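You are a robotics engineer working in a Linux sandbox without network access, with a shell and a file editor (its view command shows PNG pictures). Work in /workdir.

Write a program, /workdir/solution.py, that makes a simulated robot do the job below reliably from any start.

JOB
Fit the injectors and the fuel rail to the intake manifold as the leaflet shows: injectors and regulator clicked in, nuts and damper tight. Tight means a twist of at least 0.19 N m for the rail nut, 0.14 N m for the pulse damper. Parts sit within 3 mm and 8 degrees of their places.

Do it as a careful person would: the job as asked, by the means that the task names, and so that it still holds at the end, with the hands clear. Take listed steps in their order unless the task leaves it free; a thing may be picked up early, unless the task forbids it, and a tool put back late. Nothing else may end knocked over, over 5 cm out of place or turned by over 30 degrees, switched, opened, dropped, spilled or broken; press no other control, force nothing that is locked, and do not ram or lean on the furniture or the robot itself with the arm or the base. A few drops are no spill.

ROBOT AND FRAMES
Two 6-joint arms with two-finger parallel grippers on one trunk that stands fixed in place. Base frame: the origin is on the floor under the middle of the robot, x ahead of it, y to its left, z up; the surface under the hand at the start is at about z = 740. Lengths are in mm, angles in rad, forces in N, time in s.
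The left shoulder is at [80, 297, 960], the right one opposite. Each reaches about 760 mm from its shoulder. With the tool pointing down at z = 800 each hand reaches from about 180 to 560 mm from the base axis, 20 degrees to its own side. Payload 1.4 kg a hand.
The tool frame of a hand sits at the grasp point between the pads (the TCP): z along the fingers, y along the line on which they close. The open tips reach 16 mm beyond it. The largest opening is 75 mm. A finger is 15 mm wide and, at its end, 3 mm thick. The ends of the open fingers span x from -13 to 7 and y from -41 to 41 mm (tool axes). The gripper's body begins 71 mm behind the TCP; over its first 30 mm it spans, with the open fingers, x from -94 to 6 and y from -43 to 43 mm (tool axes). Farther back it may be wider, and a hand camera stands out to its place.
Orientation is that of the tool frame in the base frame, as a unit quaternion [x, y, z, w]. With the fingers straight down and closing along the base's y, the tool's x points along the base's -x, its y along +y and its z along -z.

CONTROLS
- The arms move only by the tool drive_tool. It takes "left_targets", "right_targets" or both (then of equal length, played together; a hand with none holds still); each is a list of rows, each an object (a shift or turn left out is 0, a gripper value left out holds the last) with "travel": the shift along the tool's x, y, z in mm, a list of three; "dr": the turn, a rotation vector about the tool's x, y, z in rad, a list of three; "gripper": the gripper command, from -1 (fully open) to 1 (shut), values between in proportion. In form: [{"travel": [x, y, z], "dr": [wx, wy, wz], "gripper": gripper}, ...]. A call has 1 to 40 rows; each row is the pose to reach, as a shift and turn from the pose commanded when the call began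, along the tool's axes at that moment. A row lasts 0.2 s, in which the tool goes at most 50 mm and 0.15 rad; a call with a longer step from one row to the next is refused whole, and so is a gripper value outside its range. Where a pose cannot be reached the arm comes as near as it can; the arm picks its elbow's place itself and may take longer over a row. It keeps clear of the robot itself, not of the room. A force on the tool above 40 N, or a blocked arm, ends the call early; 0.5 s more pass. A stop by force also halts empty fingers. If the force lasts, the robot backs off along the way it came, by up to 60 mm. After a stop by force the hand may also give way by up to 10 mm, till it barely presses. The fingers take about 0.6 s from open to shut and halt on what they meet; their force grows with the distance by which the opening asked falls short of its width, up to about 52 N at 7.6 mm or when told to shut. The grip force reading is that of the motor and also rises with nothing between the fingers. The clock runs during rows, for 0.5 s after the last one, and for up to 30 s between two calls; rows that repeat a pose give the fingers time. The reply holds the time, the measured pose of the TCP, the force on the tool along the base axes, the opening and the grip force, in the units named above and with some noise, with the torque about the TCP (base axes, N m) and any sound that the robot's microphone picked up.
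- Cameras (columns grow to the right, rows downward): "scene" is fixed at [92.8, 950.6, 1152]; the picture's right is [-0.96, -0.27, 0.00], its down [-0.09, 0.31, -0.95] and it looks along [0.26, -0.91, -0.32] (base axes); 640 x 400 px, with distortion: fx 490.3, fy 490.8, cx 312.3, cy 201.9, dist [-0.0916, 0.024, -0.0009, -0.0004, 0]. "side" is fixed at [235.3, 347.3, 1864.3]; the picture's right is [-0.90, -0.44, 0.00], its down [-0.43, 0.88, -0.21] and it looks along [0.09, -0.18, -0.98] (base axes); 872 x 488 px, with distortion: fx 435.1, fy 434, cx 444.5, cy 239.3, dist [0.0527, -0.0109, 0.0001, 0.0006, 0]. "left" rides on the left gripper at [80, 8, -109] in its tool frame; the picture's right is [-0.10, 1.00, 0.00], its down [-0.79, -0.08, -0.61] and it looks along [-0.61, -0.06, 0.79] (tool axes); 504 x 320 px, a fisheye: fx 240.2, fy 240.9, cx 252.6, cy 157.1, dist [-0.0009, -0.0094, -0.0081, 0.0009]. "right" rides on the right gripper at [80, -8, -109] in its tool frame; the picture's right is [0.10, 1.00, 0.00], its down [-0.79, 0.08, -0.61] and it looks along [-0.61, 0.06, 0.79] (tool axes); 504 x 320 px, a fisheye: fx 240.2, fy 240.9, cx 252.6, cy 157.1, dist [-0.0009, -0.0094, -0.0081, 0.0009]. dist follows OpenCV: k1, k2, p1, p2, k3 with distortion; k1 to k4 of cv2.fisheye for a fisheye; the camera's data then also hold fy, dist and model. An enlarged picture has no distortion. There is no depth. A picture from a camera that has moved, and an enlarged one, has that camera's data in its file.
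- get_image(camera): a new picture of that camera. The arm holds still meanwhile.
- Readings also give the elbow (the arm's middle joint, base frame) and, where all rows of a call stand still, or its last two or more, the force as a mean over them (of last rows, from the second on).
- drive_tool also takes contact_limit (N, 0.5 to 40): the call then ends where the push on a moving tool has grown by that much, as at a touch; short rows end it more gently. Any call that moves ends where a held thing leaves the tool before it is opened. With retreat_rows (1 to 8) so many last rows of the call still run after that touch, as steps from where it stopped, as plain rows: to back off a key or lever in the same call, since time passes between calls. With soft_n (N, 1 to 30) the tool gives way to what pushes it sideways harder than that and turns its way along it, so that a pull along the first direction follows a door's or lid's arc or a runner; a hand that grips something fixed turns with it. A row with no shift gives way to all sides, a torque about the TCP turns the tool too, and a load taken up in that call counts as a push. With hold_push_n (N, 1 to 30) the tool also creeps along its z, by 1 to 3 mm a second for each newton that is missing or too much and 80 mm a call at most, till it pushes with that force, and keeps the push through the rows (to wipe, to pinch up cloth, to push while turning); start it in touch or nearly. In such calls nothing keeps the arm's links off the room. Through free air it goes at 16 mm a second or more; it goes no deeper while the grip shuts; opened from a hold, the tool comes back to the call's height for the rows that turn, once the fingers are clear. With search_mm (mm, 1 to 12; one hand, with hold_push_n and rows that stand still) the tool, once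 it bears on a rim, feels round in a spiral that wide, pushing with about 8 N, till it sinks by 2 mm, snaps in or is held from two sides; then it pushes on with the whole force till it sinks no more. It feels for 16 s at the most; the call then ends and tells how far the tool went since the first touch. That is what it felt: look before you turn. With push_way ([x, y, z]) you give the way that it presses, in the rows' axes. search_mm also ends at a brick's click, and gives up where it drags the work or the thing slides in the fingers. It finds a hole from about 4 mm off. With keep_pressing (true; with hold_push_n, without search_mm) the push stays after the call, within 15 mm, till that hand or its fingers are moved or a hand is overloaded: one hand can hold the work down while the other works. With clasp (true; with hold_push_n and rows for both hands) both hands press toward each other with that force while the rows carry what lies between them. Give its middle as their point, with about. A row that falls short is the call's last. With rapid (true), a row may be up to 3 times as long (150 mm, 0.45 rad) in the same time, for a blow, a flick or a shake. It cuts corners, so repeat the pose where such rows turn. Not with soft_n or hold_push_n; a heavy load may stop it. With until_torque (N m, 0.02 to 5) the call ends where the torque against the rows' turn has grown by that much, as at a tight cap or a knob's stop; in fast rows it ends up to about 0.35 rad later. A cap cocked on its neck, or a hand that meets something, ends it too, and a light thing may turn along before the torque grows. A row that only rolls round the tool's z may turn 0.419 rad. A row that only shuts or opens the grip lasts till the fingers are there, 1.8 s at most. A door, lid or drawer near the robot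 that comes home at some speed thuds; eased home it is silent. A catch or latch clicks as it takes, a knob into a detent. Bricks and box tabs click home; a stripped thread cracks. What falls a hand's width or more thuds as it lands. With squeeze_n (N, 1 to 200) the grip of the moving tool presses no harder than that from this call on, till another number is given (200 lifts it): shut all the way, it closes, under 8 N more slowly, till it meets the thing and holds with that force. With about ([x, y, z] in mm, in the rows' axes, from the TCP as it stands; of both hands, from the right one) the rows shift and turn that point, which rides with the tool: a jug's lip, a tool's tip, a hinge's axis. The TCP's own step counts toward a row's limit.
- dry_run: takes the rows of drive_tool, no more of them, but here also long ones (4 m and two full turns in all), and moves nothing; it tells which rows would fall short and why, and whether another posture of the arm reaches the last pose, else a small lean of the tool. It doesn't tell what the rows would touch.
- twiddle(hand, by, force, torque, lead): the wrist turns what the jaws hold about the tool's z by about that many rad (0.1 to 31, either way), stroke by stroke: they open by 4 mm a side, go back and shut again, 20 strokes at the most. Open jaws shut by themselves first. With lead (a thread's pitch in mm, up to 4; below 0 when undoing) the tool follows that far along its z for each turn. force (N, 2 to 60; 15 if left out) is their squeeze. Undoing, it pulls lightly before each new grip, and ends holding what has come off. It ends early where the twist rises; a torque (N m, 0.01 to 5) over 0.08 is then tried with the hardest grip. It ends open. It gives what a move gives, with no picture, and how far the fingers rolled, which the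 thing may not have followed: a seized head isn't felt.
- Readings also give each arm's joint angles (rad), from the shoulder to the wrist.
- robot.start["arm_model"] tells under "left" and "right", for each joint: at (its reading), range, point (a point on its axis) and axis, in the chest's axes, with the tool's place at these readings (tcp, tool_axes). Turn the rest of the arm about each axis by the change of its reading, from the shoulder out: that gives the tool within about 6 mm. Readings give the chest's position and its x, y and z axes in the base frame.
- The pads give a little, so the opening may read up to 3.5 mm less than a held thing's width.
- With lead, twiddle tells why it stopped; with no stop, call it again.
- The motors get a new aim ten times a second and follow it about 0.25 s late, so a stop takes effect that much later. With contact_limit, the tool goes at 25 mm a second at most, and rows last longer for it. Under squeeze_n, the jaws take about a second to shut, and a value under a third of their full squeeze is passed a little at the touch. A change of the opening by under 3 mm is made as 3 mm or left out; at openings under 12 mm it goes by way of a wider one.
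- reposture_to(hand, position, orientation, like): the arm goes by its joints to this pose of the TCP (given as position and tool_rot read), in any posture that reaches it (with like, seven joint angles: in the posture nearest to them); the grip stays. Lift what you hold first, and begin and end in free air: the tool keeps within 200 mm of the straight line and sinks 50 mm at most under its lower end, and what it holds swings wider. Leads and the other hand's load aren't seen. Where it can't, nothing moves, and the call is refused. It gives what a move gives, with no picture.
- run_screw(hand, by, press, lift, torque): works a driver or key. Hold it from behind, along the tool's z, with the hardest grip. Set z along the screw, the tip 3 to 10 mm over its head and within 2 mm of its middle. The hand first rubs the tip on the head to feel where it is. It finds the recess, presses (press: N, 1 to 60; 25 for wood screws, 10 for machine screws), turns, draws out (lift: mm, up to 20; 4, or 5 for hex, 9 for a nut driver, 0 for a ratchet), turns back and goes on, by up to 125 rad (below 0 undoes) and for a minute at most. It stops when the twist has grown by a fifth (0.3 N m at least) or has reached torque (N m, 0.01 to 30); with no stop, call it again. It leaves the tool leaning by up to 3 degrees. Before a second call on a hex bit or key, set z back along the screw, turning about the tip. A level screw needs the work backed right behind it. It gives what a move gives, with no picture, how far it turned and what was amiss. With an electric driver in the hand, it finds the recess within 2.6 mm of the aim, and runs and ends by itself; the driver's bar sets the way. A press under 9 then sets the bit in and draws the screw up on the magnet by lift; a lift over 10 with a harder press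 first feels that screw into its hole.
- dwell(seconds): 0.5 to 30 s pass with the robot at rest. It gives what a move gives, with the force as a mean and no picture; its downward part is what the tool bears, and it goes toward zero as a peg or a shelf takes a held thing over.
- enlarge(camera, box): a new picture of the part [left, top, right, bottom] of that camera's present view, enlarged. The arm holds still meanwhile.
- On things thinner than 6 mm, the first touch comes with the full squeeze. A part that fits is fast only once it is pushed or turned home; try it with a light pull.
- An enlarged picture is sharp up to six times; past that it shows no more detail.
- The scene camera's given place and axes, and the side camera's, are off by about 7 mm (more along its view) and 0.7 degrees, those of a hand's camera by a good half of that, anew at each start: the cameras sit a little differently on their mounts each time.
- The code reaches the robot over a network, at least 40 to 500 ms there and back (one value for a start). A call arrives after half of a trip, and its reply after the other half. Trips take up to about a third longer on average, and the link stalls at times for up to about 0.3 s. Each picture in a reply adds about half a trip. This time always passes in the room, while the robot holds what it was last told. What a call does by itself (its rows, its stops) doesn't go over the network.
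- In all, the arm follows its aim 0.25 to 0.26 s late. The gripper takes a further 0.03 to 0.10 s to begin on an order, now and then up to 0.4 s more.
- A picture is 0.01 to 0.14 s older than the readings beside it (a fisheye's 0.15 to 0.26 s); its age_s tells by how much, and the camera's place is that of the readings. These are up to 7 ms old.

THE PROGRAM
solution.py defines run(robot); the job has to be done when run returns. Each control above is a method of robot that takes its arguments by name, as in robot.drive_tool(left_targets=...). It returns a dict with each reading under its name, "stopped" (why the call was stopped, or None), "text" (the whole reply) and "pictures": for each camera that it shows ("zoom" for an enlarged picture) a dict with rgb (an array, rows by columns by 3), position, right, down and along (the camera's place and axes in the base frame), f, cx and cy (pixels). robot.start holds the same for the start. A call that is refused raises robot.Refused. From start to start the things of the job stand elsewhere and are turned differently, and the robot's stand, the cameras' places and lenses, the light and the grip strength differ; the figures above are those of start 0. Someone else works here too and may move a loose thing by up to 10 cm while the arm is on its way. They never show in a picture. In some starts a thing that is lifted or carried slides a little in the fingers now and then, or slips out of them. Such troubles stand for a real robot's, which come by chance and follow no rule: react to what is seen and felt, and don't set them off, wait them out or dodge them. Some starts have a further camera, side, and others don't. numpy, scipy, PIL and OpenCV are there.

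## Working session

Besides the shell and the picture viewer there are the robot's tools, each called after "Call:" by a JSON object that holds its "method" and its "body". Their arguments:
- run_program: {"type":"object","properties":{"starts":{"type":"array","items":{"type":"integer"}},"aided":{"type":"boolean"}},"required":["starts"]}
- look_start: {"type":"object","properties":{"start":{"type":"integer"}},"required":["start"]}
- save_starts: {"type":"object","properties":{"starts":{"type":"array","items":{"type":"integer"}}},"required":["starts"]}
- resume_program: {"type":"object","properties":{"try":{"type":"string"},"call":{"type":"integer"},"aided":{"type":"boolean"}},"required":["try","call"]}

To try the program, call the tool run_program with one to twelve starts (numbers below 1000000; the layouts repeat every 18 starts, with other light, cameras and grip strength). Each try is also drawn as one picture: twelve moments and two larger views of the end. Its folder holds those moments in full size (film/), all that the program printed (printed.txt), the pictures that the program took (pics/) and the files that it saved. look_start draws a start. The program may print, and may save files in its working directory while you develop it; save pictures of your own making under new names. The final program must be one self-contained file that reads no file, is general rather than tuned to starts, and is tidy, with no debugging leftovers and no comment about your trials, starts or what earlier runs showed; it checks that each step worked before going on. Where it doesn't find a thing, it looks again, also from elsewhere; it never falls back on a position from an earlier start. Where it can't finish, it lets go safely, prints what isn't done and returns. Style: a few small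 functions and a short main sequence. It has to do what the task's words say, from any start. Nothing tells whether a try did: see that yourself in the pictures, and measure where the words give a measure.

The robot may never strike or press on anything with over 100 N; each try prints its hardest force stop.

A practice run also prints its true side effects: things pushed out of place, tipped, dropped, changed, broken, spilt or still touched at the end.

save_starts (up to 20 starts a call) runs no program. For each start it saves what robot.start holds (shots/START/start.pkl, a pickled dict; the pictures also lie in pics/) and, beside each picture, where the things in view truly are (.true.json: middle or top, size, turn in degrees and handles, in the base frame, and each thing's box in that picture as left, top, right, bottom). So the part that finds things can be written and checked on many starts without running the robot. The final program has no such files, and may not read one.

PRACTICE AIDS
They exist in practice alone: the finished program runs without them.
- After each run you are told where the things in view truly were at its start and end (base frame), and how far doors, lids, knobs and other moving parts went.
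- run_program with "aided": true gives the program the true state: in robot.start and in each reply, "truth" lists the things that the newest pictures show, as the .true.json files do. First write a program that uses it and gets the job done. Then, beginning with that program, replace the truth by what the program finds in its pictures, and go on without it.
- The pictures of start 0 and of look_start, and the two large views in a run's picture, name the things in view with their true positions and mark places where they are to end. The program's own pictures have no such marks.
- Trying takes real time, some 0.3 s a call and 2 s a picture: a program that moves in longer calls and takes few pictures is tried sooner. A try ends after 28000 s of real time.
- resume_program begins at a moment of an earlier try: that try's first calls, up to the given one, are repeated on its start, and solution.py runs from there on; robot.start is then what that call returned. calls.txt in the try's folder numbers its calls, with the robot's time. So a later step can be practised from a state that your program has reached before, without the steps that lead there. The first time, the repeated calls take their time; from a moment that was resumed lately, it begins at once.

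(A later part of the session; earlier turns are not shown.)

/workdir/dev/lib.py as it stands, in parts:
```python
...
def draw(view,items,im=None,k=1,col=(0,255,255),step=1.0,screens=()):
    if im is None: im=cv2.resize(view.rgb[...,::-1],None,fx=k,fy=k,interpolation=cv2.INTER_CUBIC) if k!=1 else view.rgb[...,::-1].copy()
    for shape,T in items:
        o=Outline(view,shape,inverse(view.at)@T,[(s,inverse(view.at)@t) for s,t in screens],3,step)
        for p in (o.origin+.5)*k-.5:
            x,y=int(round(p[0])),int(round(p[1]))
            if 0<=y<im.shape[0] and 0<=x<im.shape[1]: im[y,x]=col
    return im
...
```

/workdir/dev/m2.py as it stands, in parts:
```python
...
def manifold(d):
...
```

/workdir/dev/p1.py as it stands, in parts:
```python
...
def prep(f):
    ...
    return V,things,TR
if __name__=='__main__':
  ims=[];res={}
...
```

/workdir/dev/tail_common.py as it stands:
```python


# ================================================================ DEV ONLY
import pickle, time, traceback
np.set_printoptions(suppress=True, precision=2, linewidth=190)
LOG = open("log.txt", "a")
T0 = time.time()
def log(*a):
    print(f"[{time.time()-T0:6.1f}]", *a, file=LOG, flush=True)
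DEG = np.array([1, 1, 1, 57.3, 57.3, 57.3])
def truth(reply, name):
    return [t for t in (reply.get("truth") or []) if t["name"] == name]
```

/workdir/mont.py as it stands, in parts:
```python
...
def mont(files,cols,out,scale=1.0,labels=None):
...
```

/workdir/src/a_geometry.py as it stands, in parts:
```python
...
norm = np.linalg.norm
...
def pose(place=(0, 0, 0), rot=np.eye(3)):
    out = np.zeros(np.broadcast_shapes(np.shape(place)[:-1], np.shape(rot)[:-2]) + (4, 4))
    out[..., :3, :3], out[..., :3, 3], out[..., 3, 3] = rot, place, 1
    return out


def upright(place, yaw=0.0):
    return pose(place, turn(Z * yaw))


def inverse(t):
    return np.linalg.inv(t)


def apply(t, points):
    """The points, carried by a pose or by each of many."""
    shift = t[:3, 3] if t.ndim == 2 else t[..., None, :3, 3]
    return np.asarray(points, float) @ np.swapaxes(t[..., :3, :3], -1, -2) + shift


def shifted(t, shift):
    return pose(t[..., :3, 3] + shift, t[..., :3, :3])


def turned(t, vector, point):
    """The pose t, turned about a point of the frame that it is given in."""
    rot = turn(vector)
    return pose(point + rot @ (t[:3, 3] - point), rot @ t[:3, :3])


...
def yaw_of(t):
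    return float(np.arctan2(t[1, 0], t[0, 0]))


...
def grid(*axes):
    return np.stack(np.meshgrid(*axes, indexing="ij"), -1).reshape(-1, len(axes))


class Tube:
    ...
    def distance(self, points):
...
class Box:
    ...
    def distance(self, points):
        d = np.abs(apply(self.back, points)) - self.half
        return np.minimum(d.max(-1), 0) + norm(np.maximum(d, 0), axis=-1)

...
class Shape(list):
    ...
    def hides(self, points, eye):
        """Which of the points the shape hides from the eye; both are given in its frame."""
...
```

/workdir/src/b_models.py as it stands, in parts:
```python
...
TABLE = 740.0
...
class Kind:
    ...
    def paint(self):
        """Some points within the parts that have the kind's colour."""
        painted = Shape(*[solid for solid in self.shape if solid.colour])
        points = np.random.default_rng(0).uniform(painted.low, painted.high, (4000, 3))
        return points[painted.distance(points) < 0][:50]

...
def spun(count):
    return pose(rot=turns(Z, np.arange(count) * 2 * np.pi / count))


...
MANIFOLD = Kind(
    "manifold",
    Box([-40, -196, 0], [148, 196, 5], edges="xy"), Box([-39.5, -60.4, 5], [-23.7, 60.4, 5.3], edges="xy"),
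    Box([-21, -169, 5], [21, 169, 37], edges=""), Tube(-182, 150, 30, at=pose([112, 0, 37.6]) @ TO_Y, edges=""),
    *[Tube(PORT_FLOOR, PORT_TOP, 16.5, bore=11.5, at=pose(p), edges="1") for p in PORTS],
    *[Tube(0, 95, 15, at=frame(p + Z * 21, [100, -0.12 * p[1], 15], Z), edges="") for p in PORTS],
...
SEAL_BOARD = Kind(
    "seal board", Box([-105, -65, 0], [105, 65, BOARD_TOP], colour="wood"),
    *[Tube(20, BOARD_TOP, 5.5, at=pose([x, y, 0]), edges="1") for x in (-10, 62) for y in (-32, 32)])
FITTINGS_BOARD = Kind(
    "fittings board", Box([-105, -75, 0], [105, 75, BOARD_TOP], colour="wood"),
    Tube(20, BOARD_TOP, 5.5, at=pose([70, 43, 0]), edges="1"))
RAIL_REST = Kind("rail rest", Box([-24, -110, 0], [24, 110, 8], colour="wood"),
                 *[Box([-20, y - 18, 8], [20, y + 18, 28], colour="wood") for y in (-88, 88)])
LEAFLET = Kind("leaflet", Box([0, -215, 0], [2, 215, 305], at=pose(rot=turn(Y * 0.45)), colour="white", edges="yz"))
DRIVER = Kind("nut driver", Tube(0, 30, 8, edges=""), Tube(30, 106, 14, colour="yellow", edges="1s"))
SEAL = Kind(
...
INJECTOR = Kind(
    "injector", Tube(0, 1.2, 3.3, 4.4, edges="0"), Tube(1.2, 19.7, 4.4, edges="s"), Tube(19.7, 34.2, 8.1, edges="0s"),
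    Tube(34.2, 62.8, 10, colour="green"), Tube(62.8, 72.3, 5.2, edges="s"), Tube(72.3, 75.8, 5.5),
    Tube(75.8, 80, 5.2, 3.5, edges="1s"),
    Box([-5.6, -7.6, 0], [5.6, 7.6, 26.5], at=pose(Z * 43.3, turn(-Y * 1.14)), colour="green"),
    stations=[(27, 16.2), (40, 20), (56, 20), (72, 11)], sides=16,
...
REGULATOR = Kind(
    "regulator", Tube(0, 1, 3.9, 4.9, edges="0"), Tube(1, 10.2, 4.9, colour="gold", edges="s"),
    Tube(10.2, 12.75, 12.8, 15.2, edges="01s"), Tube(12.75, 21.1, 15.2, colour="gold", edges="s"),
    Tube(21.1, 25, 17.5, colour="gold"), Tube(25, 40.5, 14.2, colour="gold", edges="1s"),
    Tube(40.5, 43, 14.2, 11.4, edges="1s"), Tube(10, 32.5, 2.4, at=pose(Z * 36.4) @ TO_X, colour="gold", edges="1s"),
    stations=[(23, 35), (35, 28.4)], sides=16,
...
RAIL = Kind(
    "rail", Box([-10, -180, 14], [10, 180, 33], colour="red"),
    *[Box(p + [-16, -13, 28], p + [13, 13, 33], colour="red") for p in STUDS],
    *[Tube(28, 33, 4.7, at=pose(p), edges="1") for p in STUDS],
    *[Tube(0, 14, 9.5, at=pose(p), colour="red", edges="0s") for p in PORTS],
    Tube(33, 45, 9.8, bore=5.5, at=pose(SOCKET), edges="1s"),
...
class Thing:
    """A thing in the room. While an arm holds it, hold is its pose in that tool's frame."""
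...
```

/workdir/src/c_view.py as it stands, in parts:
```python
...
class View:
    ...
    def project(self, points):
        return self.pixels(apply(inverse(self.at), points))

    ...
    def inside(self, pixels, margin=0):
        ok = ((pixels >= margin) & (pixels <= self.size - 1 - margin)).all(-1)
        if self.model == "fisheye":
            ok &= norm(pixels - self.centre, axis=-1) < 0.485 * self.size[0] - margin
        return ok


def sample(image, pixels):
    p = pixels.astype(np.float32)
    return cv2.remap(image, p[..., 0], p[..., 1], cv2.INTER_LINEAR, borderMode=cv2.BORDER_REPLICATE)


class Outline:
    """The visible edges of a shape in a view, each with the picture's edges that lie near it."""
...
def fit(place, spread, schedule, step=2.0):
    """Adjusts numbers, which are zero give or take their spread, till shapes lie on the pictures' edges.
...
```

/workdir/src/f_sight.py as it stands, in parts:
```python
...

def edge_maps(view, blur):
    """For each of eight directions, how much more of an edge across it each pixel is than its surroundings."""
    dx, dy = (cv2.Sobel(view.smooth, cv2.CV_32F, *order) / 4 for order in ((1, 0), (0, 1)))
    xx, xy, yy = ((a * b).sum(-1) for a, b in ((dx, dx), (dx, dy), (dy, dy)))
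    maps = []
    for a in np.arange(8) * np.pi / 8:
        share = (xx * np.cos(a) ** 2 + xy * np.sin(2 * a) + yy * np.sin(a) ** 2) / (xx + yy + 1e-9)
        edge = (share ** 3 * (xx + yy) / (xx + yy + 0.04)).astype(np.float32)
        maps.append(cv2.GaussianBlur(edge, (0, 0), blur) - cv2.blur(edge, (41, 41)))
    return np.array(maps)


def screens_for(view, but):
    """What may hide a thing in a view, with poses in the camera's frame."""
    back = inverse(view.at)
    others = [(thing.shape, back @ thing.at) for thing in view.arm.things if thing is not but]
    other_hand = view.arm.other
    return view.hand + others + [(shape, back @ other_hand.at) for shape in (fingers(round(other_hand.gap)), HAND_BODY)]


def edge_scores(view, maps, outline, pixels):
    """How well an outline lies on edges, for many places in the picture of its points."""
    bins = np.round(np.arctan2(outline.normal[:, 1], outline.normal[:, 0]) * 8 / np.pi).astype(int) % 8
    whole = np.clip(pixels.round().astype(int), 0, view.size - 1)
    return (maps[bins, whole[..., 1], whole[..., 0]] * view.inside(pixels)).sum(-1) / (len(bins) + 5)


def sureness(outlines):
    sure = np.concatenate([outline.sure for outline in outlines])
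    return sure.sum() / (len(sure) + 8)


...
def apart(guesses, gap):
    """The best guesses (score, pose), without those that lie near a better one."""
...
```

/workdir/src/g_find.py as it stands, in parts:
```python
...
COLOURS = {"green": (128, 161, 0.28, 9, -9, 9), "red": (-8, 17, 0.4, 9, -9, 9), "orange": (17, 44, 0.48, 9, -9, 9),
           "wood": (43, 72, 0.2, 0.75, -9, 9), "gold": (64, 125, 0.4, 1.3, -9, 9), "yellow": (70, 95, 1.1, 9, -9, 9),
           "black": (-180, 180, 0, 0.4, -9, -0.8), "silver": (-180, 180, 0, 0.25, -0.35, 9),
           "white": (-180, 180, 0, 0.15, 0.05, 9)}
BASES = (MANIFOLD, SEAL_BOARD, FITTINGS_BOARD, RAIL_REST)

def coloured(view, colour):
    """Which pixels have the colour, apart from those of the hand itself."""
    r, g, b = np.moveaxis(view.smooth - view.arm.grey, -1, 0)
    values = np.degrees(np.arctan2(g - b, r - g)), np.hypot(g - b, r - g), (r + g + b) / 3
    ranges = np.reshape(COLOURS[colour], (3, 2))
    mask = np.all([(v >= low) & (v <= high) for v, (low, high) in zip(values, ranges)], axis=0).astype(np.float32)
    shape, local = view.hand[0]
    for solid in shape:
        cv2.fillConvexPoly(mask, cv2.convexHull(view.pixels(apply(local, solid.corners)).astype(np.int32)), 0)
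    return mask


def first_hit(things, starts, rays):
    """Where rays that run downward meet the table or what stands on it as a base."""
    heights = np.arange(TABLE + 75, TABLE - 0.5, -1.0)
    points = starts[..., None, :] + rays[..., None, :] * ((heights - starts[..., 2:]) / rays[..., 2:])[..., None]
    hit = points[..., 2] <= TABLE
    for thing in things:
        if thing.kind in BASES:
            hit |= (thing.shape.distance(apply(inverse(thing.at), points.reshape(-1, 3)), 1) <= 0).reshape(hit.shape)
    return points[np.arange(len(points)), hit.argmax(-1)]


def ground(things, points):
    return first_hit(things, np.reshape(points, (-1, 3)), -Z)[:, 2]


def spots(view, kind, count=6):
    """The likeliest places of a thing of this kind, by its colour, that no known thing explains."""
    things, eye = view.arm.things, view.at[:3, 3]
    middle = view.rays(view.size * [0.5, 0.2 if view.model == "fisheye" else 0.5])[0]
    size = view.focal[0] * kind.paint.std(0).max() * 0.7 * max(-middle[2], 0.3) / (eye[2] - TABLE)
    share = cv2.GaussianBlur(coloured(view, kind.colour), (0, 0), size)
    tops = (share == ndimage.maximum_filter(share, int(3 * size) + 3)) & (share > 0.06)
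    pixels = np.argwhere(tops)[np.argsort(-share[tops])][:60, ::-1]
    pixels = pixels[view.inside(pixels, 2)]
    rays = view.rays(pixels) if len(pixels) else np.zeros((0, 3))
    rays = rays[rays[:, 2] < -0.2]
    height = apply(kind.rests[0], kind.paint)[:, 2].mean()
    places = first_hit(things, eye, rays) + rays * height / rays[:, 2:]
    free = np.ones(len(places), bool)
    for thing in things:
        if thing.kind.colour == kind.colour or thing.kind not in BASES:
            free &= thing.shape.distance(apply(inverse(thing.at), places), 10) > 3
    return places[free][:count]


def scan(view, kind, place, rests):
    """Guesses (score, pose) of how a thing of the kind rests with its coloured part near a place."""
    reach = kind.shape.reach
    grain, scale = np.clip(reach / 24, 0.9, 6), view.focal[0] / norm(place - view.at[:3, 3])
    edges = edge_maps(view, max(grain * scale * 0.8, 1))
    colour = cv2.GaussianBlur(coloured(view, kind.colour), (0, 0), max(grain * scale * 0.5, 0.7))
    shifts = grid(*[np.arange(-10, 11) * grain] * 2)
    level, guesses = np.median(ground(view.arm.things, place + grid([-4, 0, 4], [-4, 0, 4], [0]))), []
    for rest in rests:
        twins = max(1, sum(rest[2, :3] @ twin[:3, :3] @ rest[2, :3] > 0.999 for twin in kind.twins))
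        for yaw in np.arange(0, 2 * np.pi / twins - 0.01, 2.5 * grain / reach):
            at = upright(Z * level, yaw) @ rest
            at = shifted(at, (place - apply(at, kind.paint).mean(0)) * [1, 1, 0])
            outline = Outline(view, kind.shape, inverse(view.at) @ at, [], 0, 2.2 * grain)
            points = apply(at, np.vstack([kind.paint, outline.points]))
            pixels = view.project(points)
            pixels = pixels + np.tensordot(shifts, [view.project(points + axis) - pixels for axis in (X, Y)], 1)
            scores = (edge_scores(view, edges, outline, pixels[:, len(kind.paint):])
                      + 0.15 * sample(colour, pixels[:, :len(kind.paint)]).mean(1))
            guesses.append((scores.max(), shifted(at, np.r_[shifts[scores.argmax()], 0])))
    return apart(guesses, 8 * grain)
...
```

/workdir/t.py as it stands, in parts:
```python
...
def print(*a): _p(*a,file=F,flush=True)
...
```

View /tmp/a.png

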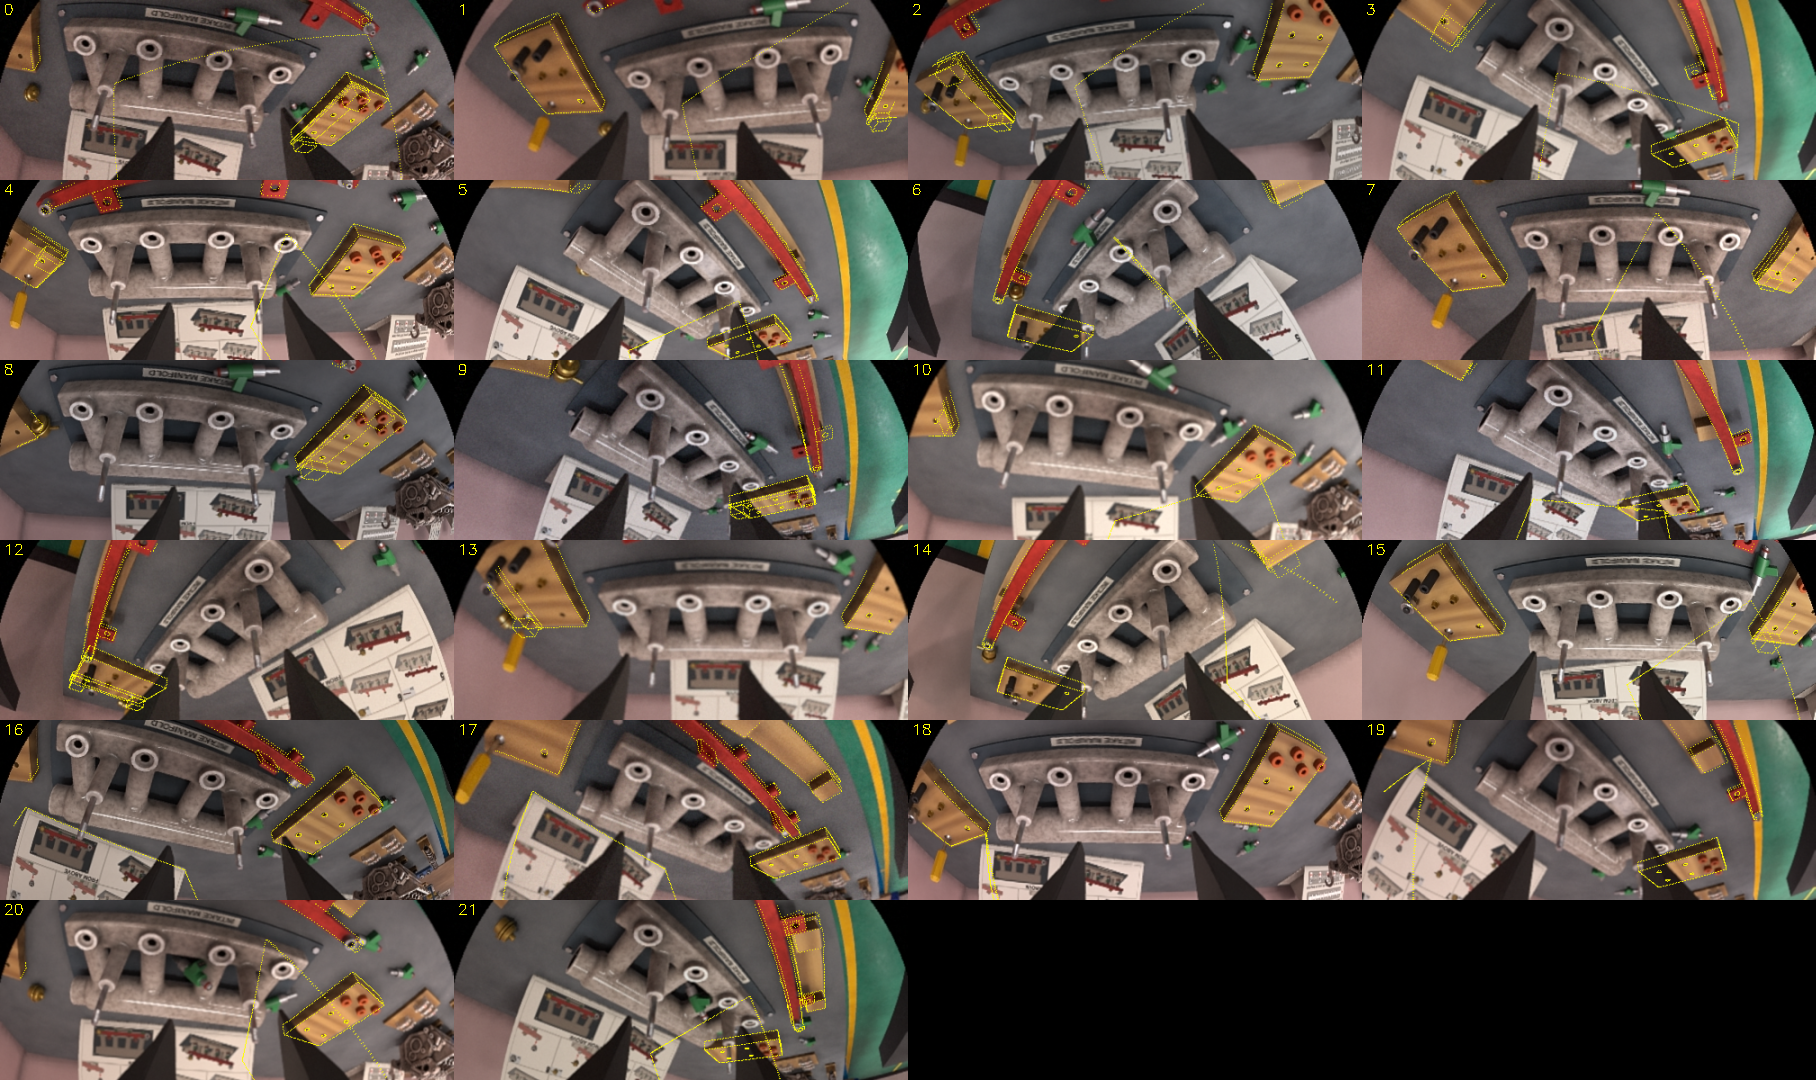

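```bash
cd /workdir; python3 - <<'E'
s=open('src/g_find.py').read()
i=s.index('def coloured');j=s.index('def first_hit')
s=s[:i]+'''@functools.lru_cache(maxsize=64)
def open_pixels(view):
    """Which pixels the hand does not cover."""
    mask, (shape, local) = np.ones(view.rgb.shape[:2], np.float32), view.hand[0]
    for solid in shape:
        cv2.fillConvexPoly(mask, cv2.convexHull(view.pixels(apply(local, solid.corners)).astype(np.int32)), 0)
    return mask


@functools.lru_cache(maxsize=64)
def coloured(view, colour):
    r, g, b = np.moveaxis(view.smooth - view.arm.grey, -1, 0)
    values = np.degrees(np.arctan2(g - b, r - g)), np.hypot(g - b, r - g), (r + g + b) / 3
    ranges = np.reshape(COLOURS[colour], (3, 2))
    return open_pixels(view) * np.all([(v >= low) & (v <= high) for v, (low, high) in zip(values, ranges)], axis=0)


def in_sight(view, points):
    pixels = view.project(points)
    return view.inside(pixels, 2) & (sample(open_pixels(view), pixels[None])[0] > 0.5)


'''+s[j:]
i=s.index('def spots')
s=s[:i]+'''def spots(view, kind, count=6):
    """The likeliest places of a thing of this kind, by its colour, that no known thing explains."""
    things, eye = view.arm.things, view.at[:3, 3]
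    middle = view.rays(view.size * [0.5, 0.2 if view.model == "fisheye" else 0.5])[0]
    size = view.focal[0] * min(kind.paint.std(0).max() * 0.7, 30) * max(-middle[2], 0.3) / (eye[2] - TABLE)
    share = cv2.GaussianBlur(coloured(view, kind.colour), (0, 0), size)
    tops = (share == ndimage.maximum_filter(share, int(3 * size) + 3)) & (share > 0.08)
    pixels = np.argwhere(tops)[np.argsort(-share[tops])][:80, ::-1]
    rays = view.rays(np.vstack([view.centre, pixels]))[1:]
    rays = rays[view.inside(pixels, 2) & (rays[:, 2] < -0.3)]
    hits = first_hit(things, eye, rays)
    places = hits + rays * apply(kind.rests[0], kind.paint)[:, 2].mean() / rays[:, 2:]
    free = (np.abs(apply(inverse(things[0].at), places)[:, :2] - [100, 0]) < [340, 650]).all(1)
    for thing in things:
        local = [apply(inverse(thing.at), points) for points in (places, hits)]
        if thing.kind.colour == kind.colour or (thing.kind is MANIFOLD and kind.colour == "silver"):
            free &= ~thing.shape.hides(local[1], apply(inverse(thing.at), eye)) & (thing.shape.distance(local[1], 10) > 3)
        if thing.kind not in BASES:
            free &= thing.shape.distance(local[0], 10) > 2
    return places[free][:count]


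def grain_of(kind):
    return float(np.clip(kind.shape.reach / 24, 0.9, 6))


def scan(view, kind, place, rests, yaws=(-np.pi, np.pi)):
    """Guesses (score, pose) of how a thing of the kind rests with its coloured part near a place."""
    grain, scale = grain_of(kind), view.focal[0] / norm(place - view.at[:3, 3])
    edges = edge_maps(view, round(max(grain * scale * 0.8, 1) * 2) / 2)
    colour = cv2.GaussianBlur(coloured(view, kind.colour), (0, 0), max(grain * scale * 0.5, 0.7))
    shifts, painted = grid(*[np.arange(-10, 11) * grain] * 2), []
    level = np.median(ground(view.arm.things, place + grid([-4, 0, 4], [-4, 0, 4], [0])))

    def pixels(points):
        here = view.project(points)
        return here + np.tensordot(shifts, [view.project(points + axis) - here for axis in (X, Y)], 1)

    for rest in rests:
        twins = max(1, sum(rest[2, :3] @ twin[:3, :3] @ rest[2, :3] > 0.999 for twin in kind.twins))
        step = 2.5 * grain / kind.shape.reach if twins < 12 else 7
        for yaw in np.arange(yaws[0], min(yaws[1], yaws[0] + 2 * np.pi / twins), step):
            at = upright(Z * level, yaw) @ rest
            at = shifted(at, (place - apply(at, kind.paint).mean(0)) * [1, 1, 0])
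            painted.append((sample(colour, pixels(apply(at, kind.paint))).mean(1), at))
    enough, guesses = 0.7 * max(shares.max() for shares, _ in painted), []
    for shares, at in painted:
        if shares.max() >= enough:
            outline = Outline(view, kind.shape, inverse(view.at) @ at, [], 0, 2.2 * grain)
            scores = edge_scores(view, edges, outline, pixels(apply(at, outline.points))) + 0.15 * shares
            guesses.append((scores.max(), shifted(at, np.r_[shifts[scores.argmax()], 0])))
    return apart(guesses, 8 * grain)


def refine(views, thing, spread, spans):
    """Fits a thing's pose, which is in doubt by a spread along the base's axes. Returns its quality and pose."""
    shape, at, middle = thing.shape, thing.at, thing.middle
    screens = [screens_for(view, thing) for view in views]
    scale = max(view.focal[0] / norm(middle - view.at[:3, 3]) for view in views)

    def moved(x):
        return shifted(turned(at, x[3:], middle), x[:3])

    numbers, _, outlines = fit(
        lambda x: [(view, shape, inverse(view.at) @ moved(x), hiding) for view, hiding in zip(views, screens)],
        spread, [(max(span * scale, 3), max(span * scale / 6, 0.7)) for span in spans], np.clip(shape.reach / 40, 0.7, 4))
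    return sureness(outlines) * min(1, 0.5 + tint(views, thing, moved(numbers))), moved(numbers)


def tint(views, thing, at):
    """The share of a thing's coloured part that shows its colour."""
    points, shares = apply(at, thing.kind.paint), []
    for view in views:
        seen = in_sight(view, points)
        for other in view.arm.things:
            if other is not thing:
                seen &= ~other.shape.hides(*[apply(inverse(other.at), p) for p in (points, view.at[:3, 3])])
        shares += list(sample(coloured(view, thing.kind.colour), view.project(points)[None])[0][seen])
    return sum(shares) / (len(shares) + 3)


def identify(views, kind, guesses):
    """The best quality and pose that a thing of the kind has, of some guesses."""
    grain, slack = grain_of(kind), 0.25 if kind in (INJECTOR, REGULATOR) else 0.06 if kind is RAIL else 0.012
    spread, found = [3 * grain, 3 * grain, 2 + 20 * slack, slack, slack, 0.2], [(0, None)]
    for _, at in guesses:
        points = apply(at, kind.skin)
        best = sorted(views, key=lambda view: -in_sight(view, points).mean() / norm(view.at[:3, 3] - at[:3, 3]))[:4]
        found.append(refine(best, Thing(kind, at), spread, [3 * grain, 1.8 * grain, 0.7 * grain]))
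    return max(found, key=lambda pair: pair[0])


def find_large(views, kind):
    """The best quality and pose of a large thing, from whole pictures."""
    seeds = [(view, place) for view in views for place in spots(view, kind, 2)]
    ring = kind.shape.reach * 0.8 * spun(12)[:, :3, 0]
    seeds.sort(key=lambda seed: seed[0].rays(seed[0].project(seed[1]))[0, 2] - in_sight(seed[0], seed[1] + ring).mean())
    chosen = []
    for view, place in seeds:
        if sum(norm(place - other) < 100 for _, other in chosen) < 2:
            chosen.append((view, place))
    return identify(views, kind, [guess for view, place in chosen[:6] for guess in scan(view, kind, place, kind.rests)[:2]])


def find_leaflet(views, manifold):
    places = apply(manifold.at, grid([280, 380], [-180, -60, 60, 180], [140]))
    best = sorted(views, key=lambda view: -in_sight(view, places - [70, 0, 130]).sum())[:2]
    guesses = [guess for view in best for place in places for guess in scan(view, LEAFLET, place, LEAFLET.rests, (-0.5, 0.5))]
    return identify(views, LEAFLET, apart(guesses, 40)[:6])
'''
open('src/g_find.py','w').write(s)
s=open('src/f_sight.py').read()
s=s.replace('def edge_maps','@functools.lru_cache(maxsize=8)\ndef edge_maps')
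open('src/f_sight.py','w').write(s)
s=open('src/b_models.py').read()
s=s.replace('''for y in (-32, 32)])''','''for y in (-32, 32)])''').replace('''for y in (-88, 88)])
LEAF''','''for y in (-88, 88)], twins=spun(2))
LEAF''').replace('colour="yellow", edges="1s"))','colour="yellow", edges="1s"), twins=spun(24))')
open('src/b_models.py','w').write(s)
s=open('dev/p1.py').read()
s=s[:s.index("if __name__")]+'''def job(f):
    V,things,TR=prep(f);Wd=[v for v in V if v.model=='fisheye' and v.tag!='first'];out=f[14:25]
    for kind in (SEAL_BOARD,FITTINGS_BOARD,RAIL,RAIL_REST,LEAFLET):
        t=time.time();q,at=find_leaflet(Wd,things[0]) if kind is LEAFLET else find_large(Wd,kind)
        out+=f' | {q:.2f} {time.time()-t:.0f}s'
        if at is not None: things.append(Thing(kind,at));out+=f' {(at[:3,3]-things[0].at[:3,3]).round().astype(int)} {np.degrees(yaw_of(at)):.0f}'
    print(out,flush=True)
    return [draw(Wd[i],[(t.shape,t.at) for t in things[1:]],step=4)[:200] for i in(3,8)],[(t.kind.name,t.at) for t in things]
if __name__=='__main__':
    import multiprocessing as mp
    cv2.setNumThreads(1);F=sorted(glob.glob('/workdir/runs/00[78]*/rec.pkl'));R=mp.Pool(2).map(job,F)
    pickle.dump(dict(zip(F,[r[1] for r in R])),open('/tmp/p1.pkl','wb'));mont(sum([r[0] for r in R],[]),4,'/tmp/a.png',.9)
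'''
open('dev/p1.py','w').write(s)
E
cd dev; export OMP_NUM_THREADS=1; time python3 p1.py
```

```text
008_start10 | 0.75 4s [ 77 334  -3] 4 | 0.70 3s [   2 -343   -3] 29 | 0.68 4s [-104   -2   13] 7 | 0.70 2s [-104   -2   -1] -174 | 0.69 3s [283 -37  -2] 7
007_start0/ | 0.76 4s [ 88 346  -3] 0 | 0.65 3s [ -43 -313   -3] -12 | 0.66 4s [-127   39   14] 0 | 0.61 2s [-127   38   -1] -180 | 0.59 4s [245 -19  -4] -10
008_start12 | 0.75 5s [ 15 333  -2] -9 | 0.73 4s [  20 -324   -3] 2 | 0.53 4s [-126    3    3] -1 | 0.62 2s [-129    0   -2] -0 | 0.70 3s [273 -39   0] 20
008_start1/ | 0.75 6s [-30 325  -2] 7 | 0.69 4s [  42 -301   -4] -5 | 0.64 3s [-140  -44    7] -3 | 0.40 1s [-25 561   0] -90 | 0.68 3s [271 -67  -2] 12
008_start13 | 0.71 6s [  0 302  -2] -0 | 0.73 6s [   1 -350   -2] 18 | 0.67 4s [-154  -20   14] -6 | 0.45 2s [-19 562   1] -90 | 0.72 4s [283  64  -1] 3
008_start16 | 0.77 5s [-46 287  -2] 3 | 0.72 6s [ -55 -297   -1] -8 | 0.55 5s [-145    4    4] 4 | 0.44 2s [ 23 567  -2] -89 | 0.72 3s [225 107  -1] -1
008_start2/ | 0.77 7s [ -2 301  -2] -0 | 0.51 3s [  -7 -323   -4] -0 | 0.67 3s [-139   31   13] -5 | 0.49 2s [ 19 566  -2] -87 | 0.64 3s [264 -42  -1] 14
008_start15 | 0.65 6s [ 86 329  -2] -2 | 0.67 3s [ -19 -317   -3] 1 | 0.65 4s [-145  -22   13] -176 | 0.69 3s [-142  -36    0] -9 | 0.73 3s [288  34  -1] 14
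008_start5/ | 0.73 5s [  0 301  -2] -0 | 0.65 2s [  -9 -304   -2] -0 | 0.66 4s [-90   9  11] -162 | 0.70 1s [-142    5   -1] 9 | 0.62 3s [258 -75   0] -18
008_start9/ | 0.70 4s [104 339  -5] -12 | 0.63 3s [ -20 -355   -1] -20 | 0.52 4s [-108   40    0] 171 | 0.71 2s [-143   82   -2] 173 | 0.65 3s [251  -4  -1] 2
008_start8/ | 0.61 3s [ -2 302  -3] 1 | 0.71 3s [  75 -343   -3] -163 | 0.60 3s [-182  -12   -4] 6 | 0.63 3s [-135  -95   -2] 6 | 0.74 3s [272 -91  -2] -13
real	1m47.707s
user	2m44.621s
sys	0m0.916s
```

View /tmp/a.png

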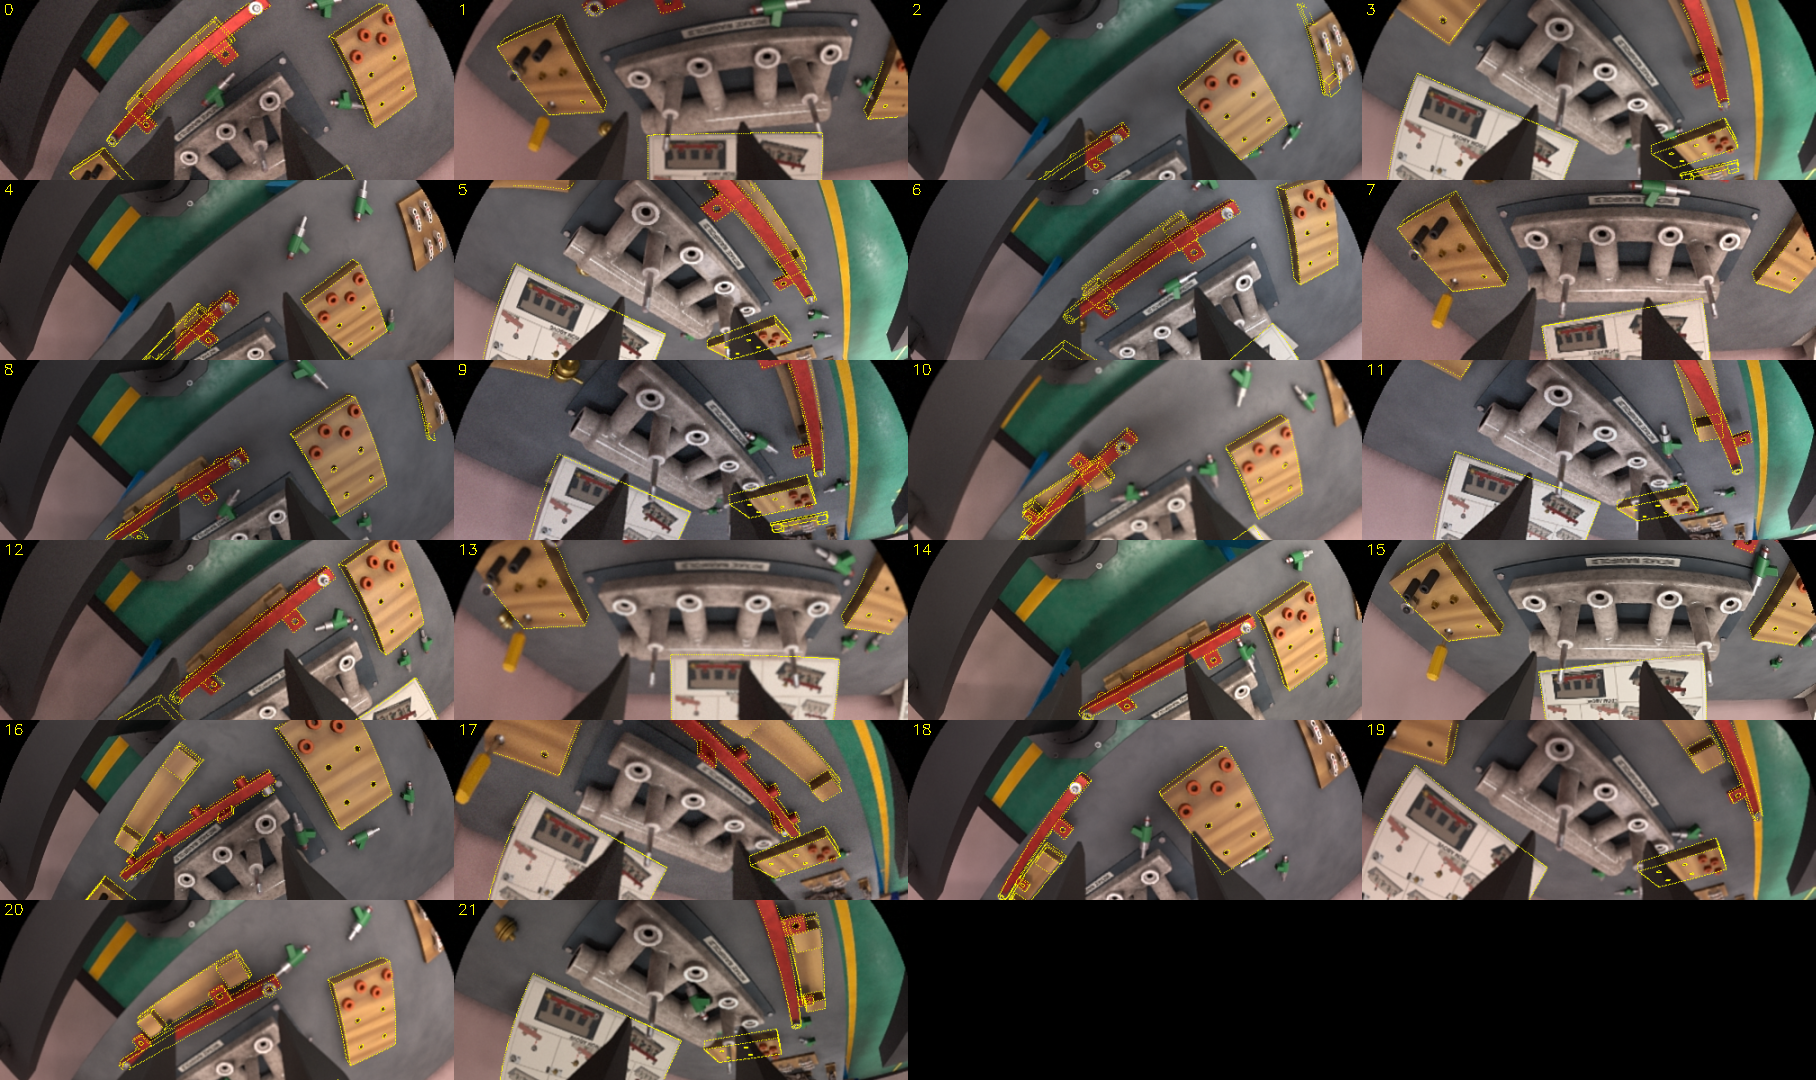

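```bash
cd /workdir && ls -la . src dev && wc -l src/*.py && cat build.sh
```

```text
.:
total 108
drwxr-xr-x  9 agent agent  4096 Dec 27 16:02 .
drwxr-xr-x 22 root  root   4096 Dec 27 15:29 ..
drwxr-xr-x  2 agent agent  4096 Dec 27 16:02 __pycache__
-rw-r--r--  1 agent agent  1215 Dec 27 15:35 base.py
-rwxr-xr-x  1 agent agent   188 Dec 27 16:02 build.sh
drwxr-xr-x  2 agent agent  4096 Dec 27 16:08 dev
-rw-r--r--  1 agent agent  1286 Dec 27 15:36 kin.py
-rw-r--r--  1 agent agent   821 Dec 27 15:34 mont.py
drwxr-xr-x  2 agent agent  4096 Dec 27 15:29 pics
drwxr-xr-x 18 agent agent  4096 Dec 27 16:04 runs
drwxr-xr-x 20 agent agent  4096 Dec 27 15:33 shots
-rw-r--r--  1 agent agent 46600 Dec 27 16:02 solution.py
drwxr-xr-x  2 agent agent  4096 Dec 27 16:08 src
drwxr-xr-x  3 agent agent  4096 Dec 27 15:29 start0
-rw-r--r--  1 agent agent  1894 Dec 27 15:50 t.py

dev:
total 68
drwxr-xr-x 2 agent agent 4096 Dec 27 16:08 .
drwxr-xr-x 9 agent agent 4096 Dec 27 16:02 ..
-rw-r--r-- 1 agent agent 1394 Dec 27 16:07 c1.py
-rw-r--r-- 1 agent agent 1480 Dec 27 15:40 dimfit.py
-rw-r--r-- 1 agent agent 1708 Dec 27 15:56 f1.py
-rw-r--r-- 1 agent agent 2572 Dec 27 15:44 g1.py
-rw-r--r-- 1 agent agent 2113 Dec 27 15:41 k1.py
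-rw-r--r-- 1 agent agent 2028 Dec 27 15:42 k2.py
-rw-r--r-- 1 agent agent 1497 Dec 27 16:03 lib.py
-rw-r--r-- 1 agent agent 2124 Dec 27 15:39 m1.py
-rw-r--r-- 1 agent agent 3646 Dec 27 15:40 m2.py
-rw-r--r-- 1 agent agent 3412 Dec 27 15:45 m3.py
-rw-r--r-- 1 agent agent 1492 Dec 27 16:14 p1.py
-rw-r--r-- 1 agent agent 1035 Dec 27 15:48 q1.py
-rw-r--r-- 1 agent agent 2785 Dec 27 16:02 run_survey.py
-rw-r--r-- 1 agent agent  998 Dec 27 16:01 t1.py
-rw-r--r-- 1 agent agent  433 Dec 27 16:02 tail_common.py

src:
total 72
drwxr-xr-x 2 agent agent  4096 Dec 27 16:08 .
drwxr-xr-x 9 agent agent  4096 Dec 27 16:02 ..
-rw-r--r-- 1 agent agent 10060 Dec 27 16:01 a_geometry.py
-rw-r--r-- 1 agent agent  7661 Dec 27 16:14 b_models.py
-rw-r--r-- 1 agent agent  6532 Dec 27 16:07 c_view.py
-rw-r--r-- 1 agent agent  8044 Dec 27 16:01 d_arm.py
-rw-r--r-- 1 agent agent  6698 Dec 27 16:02 e_routes.py
-rw-r--r-- 1 agent agent  5159 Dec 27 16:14 f_sight.py
-rw-r--r-- 1 agent agent  8360 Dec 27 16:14 g_find.py
  246 src/a_geometry.py
  141 src/b_models.py
  125 src/c_view.py
  158 src/d_arm.py
  137 src/e_routes.py
  108 src/f_sight.py
  158 src/g_find.py
 1073 total
#!/bin/bash
cd /workdir
if [ -n "$1" ]; then cat src/*.py dev/tail_common.py "$@" > solution.py; else cat src/*.py > solution.py; fi
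python3 -m py_compile solution.py && wc -l solution.py
```

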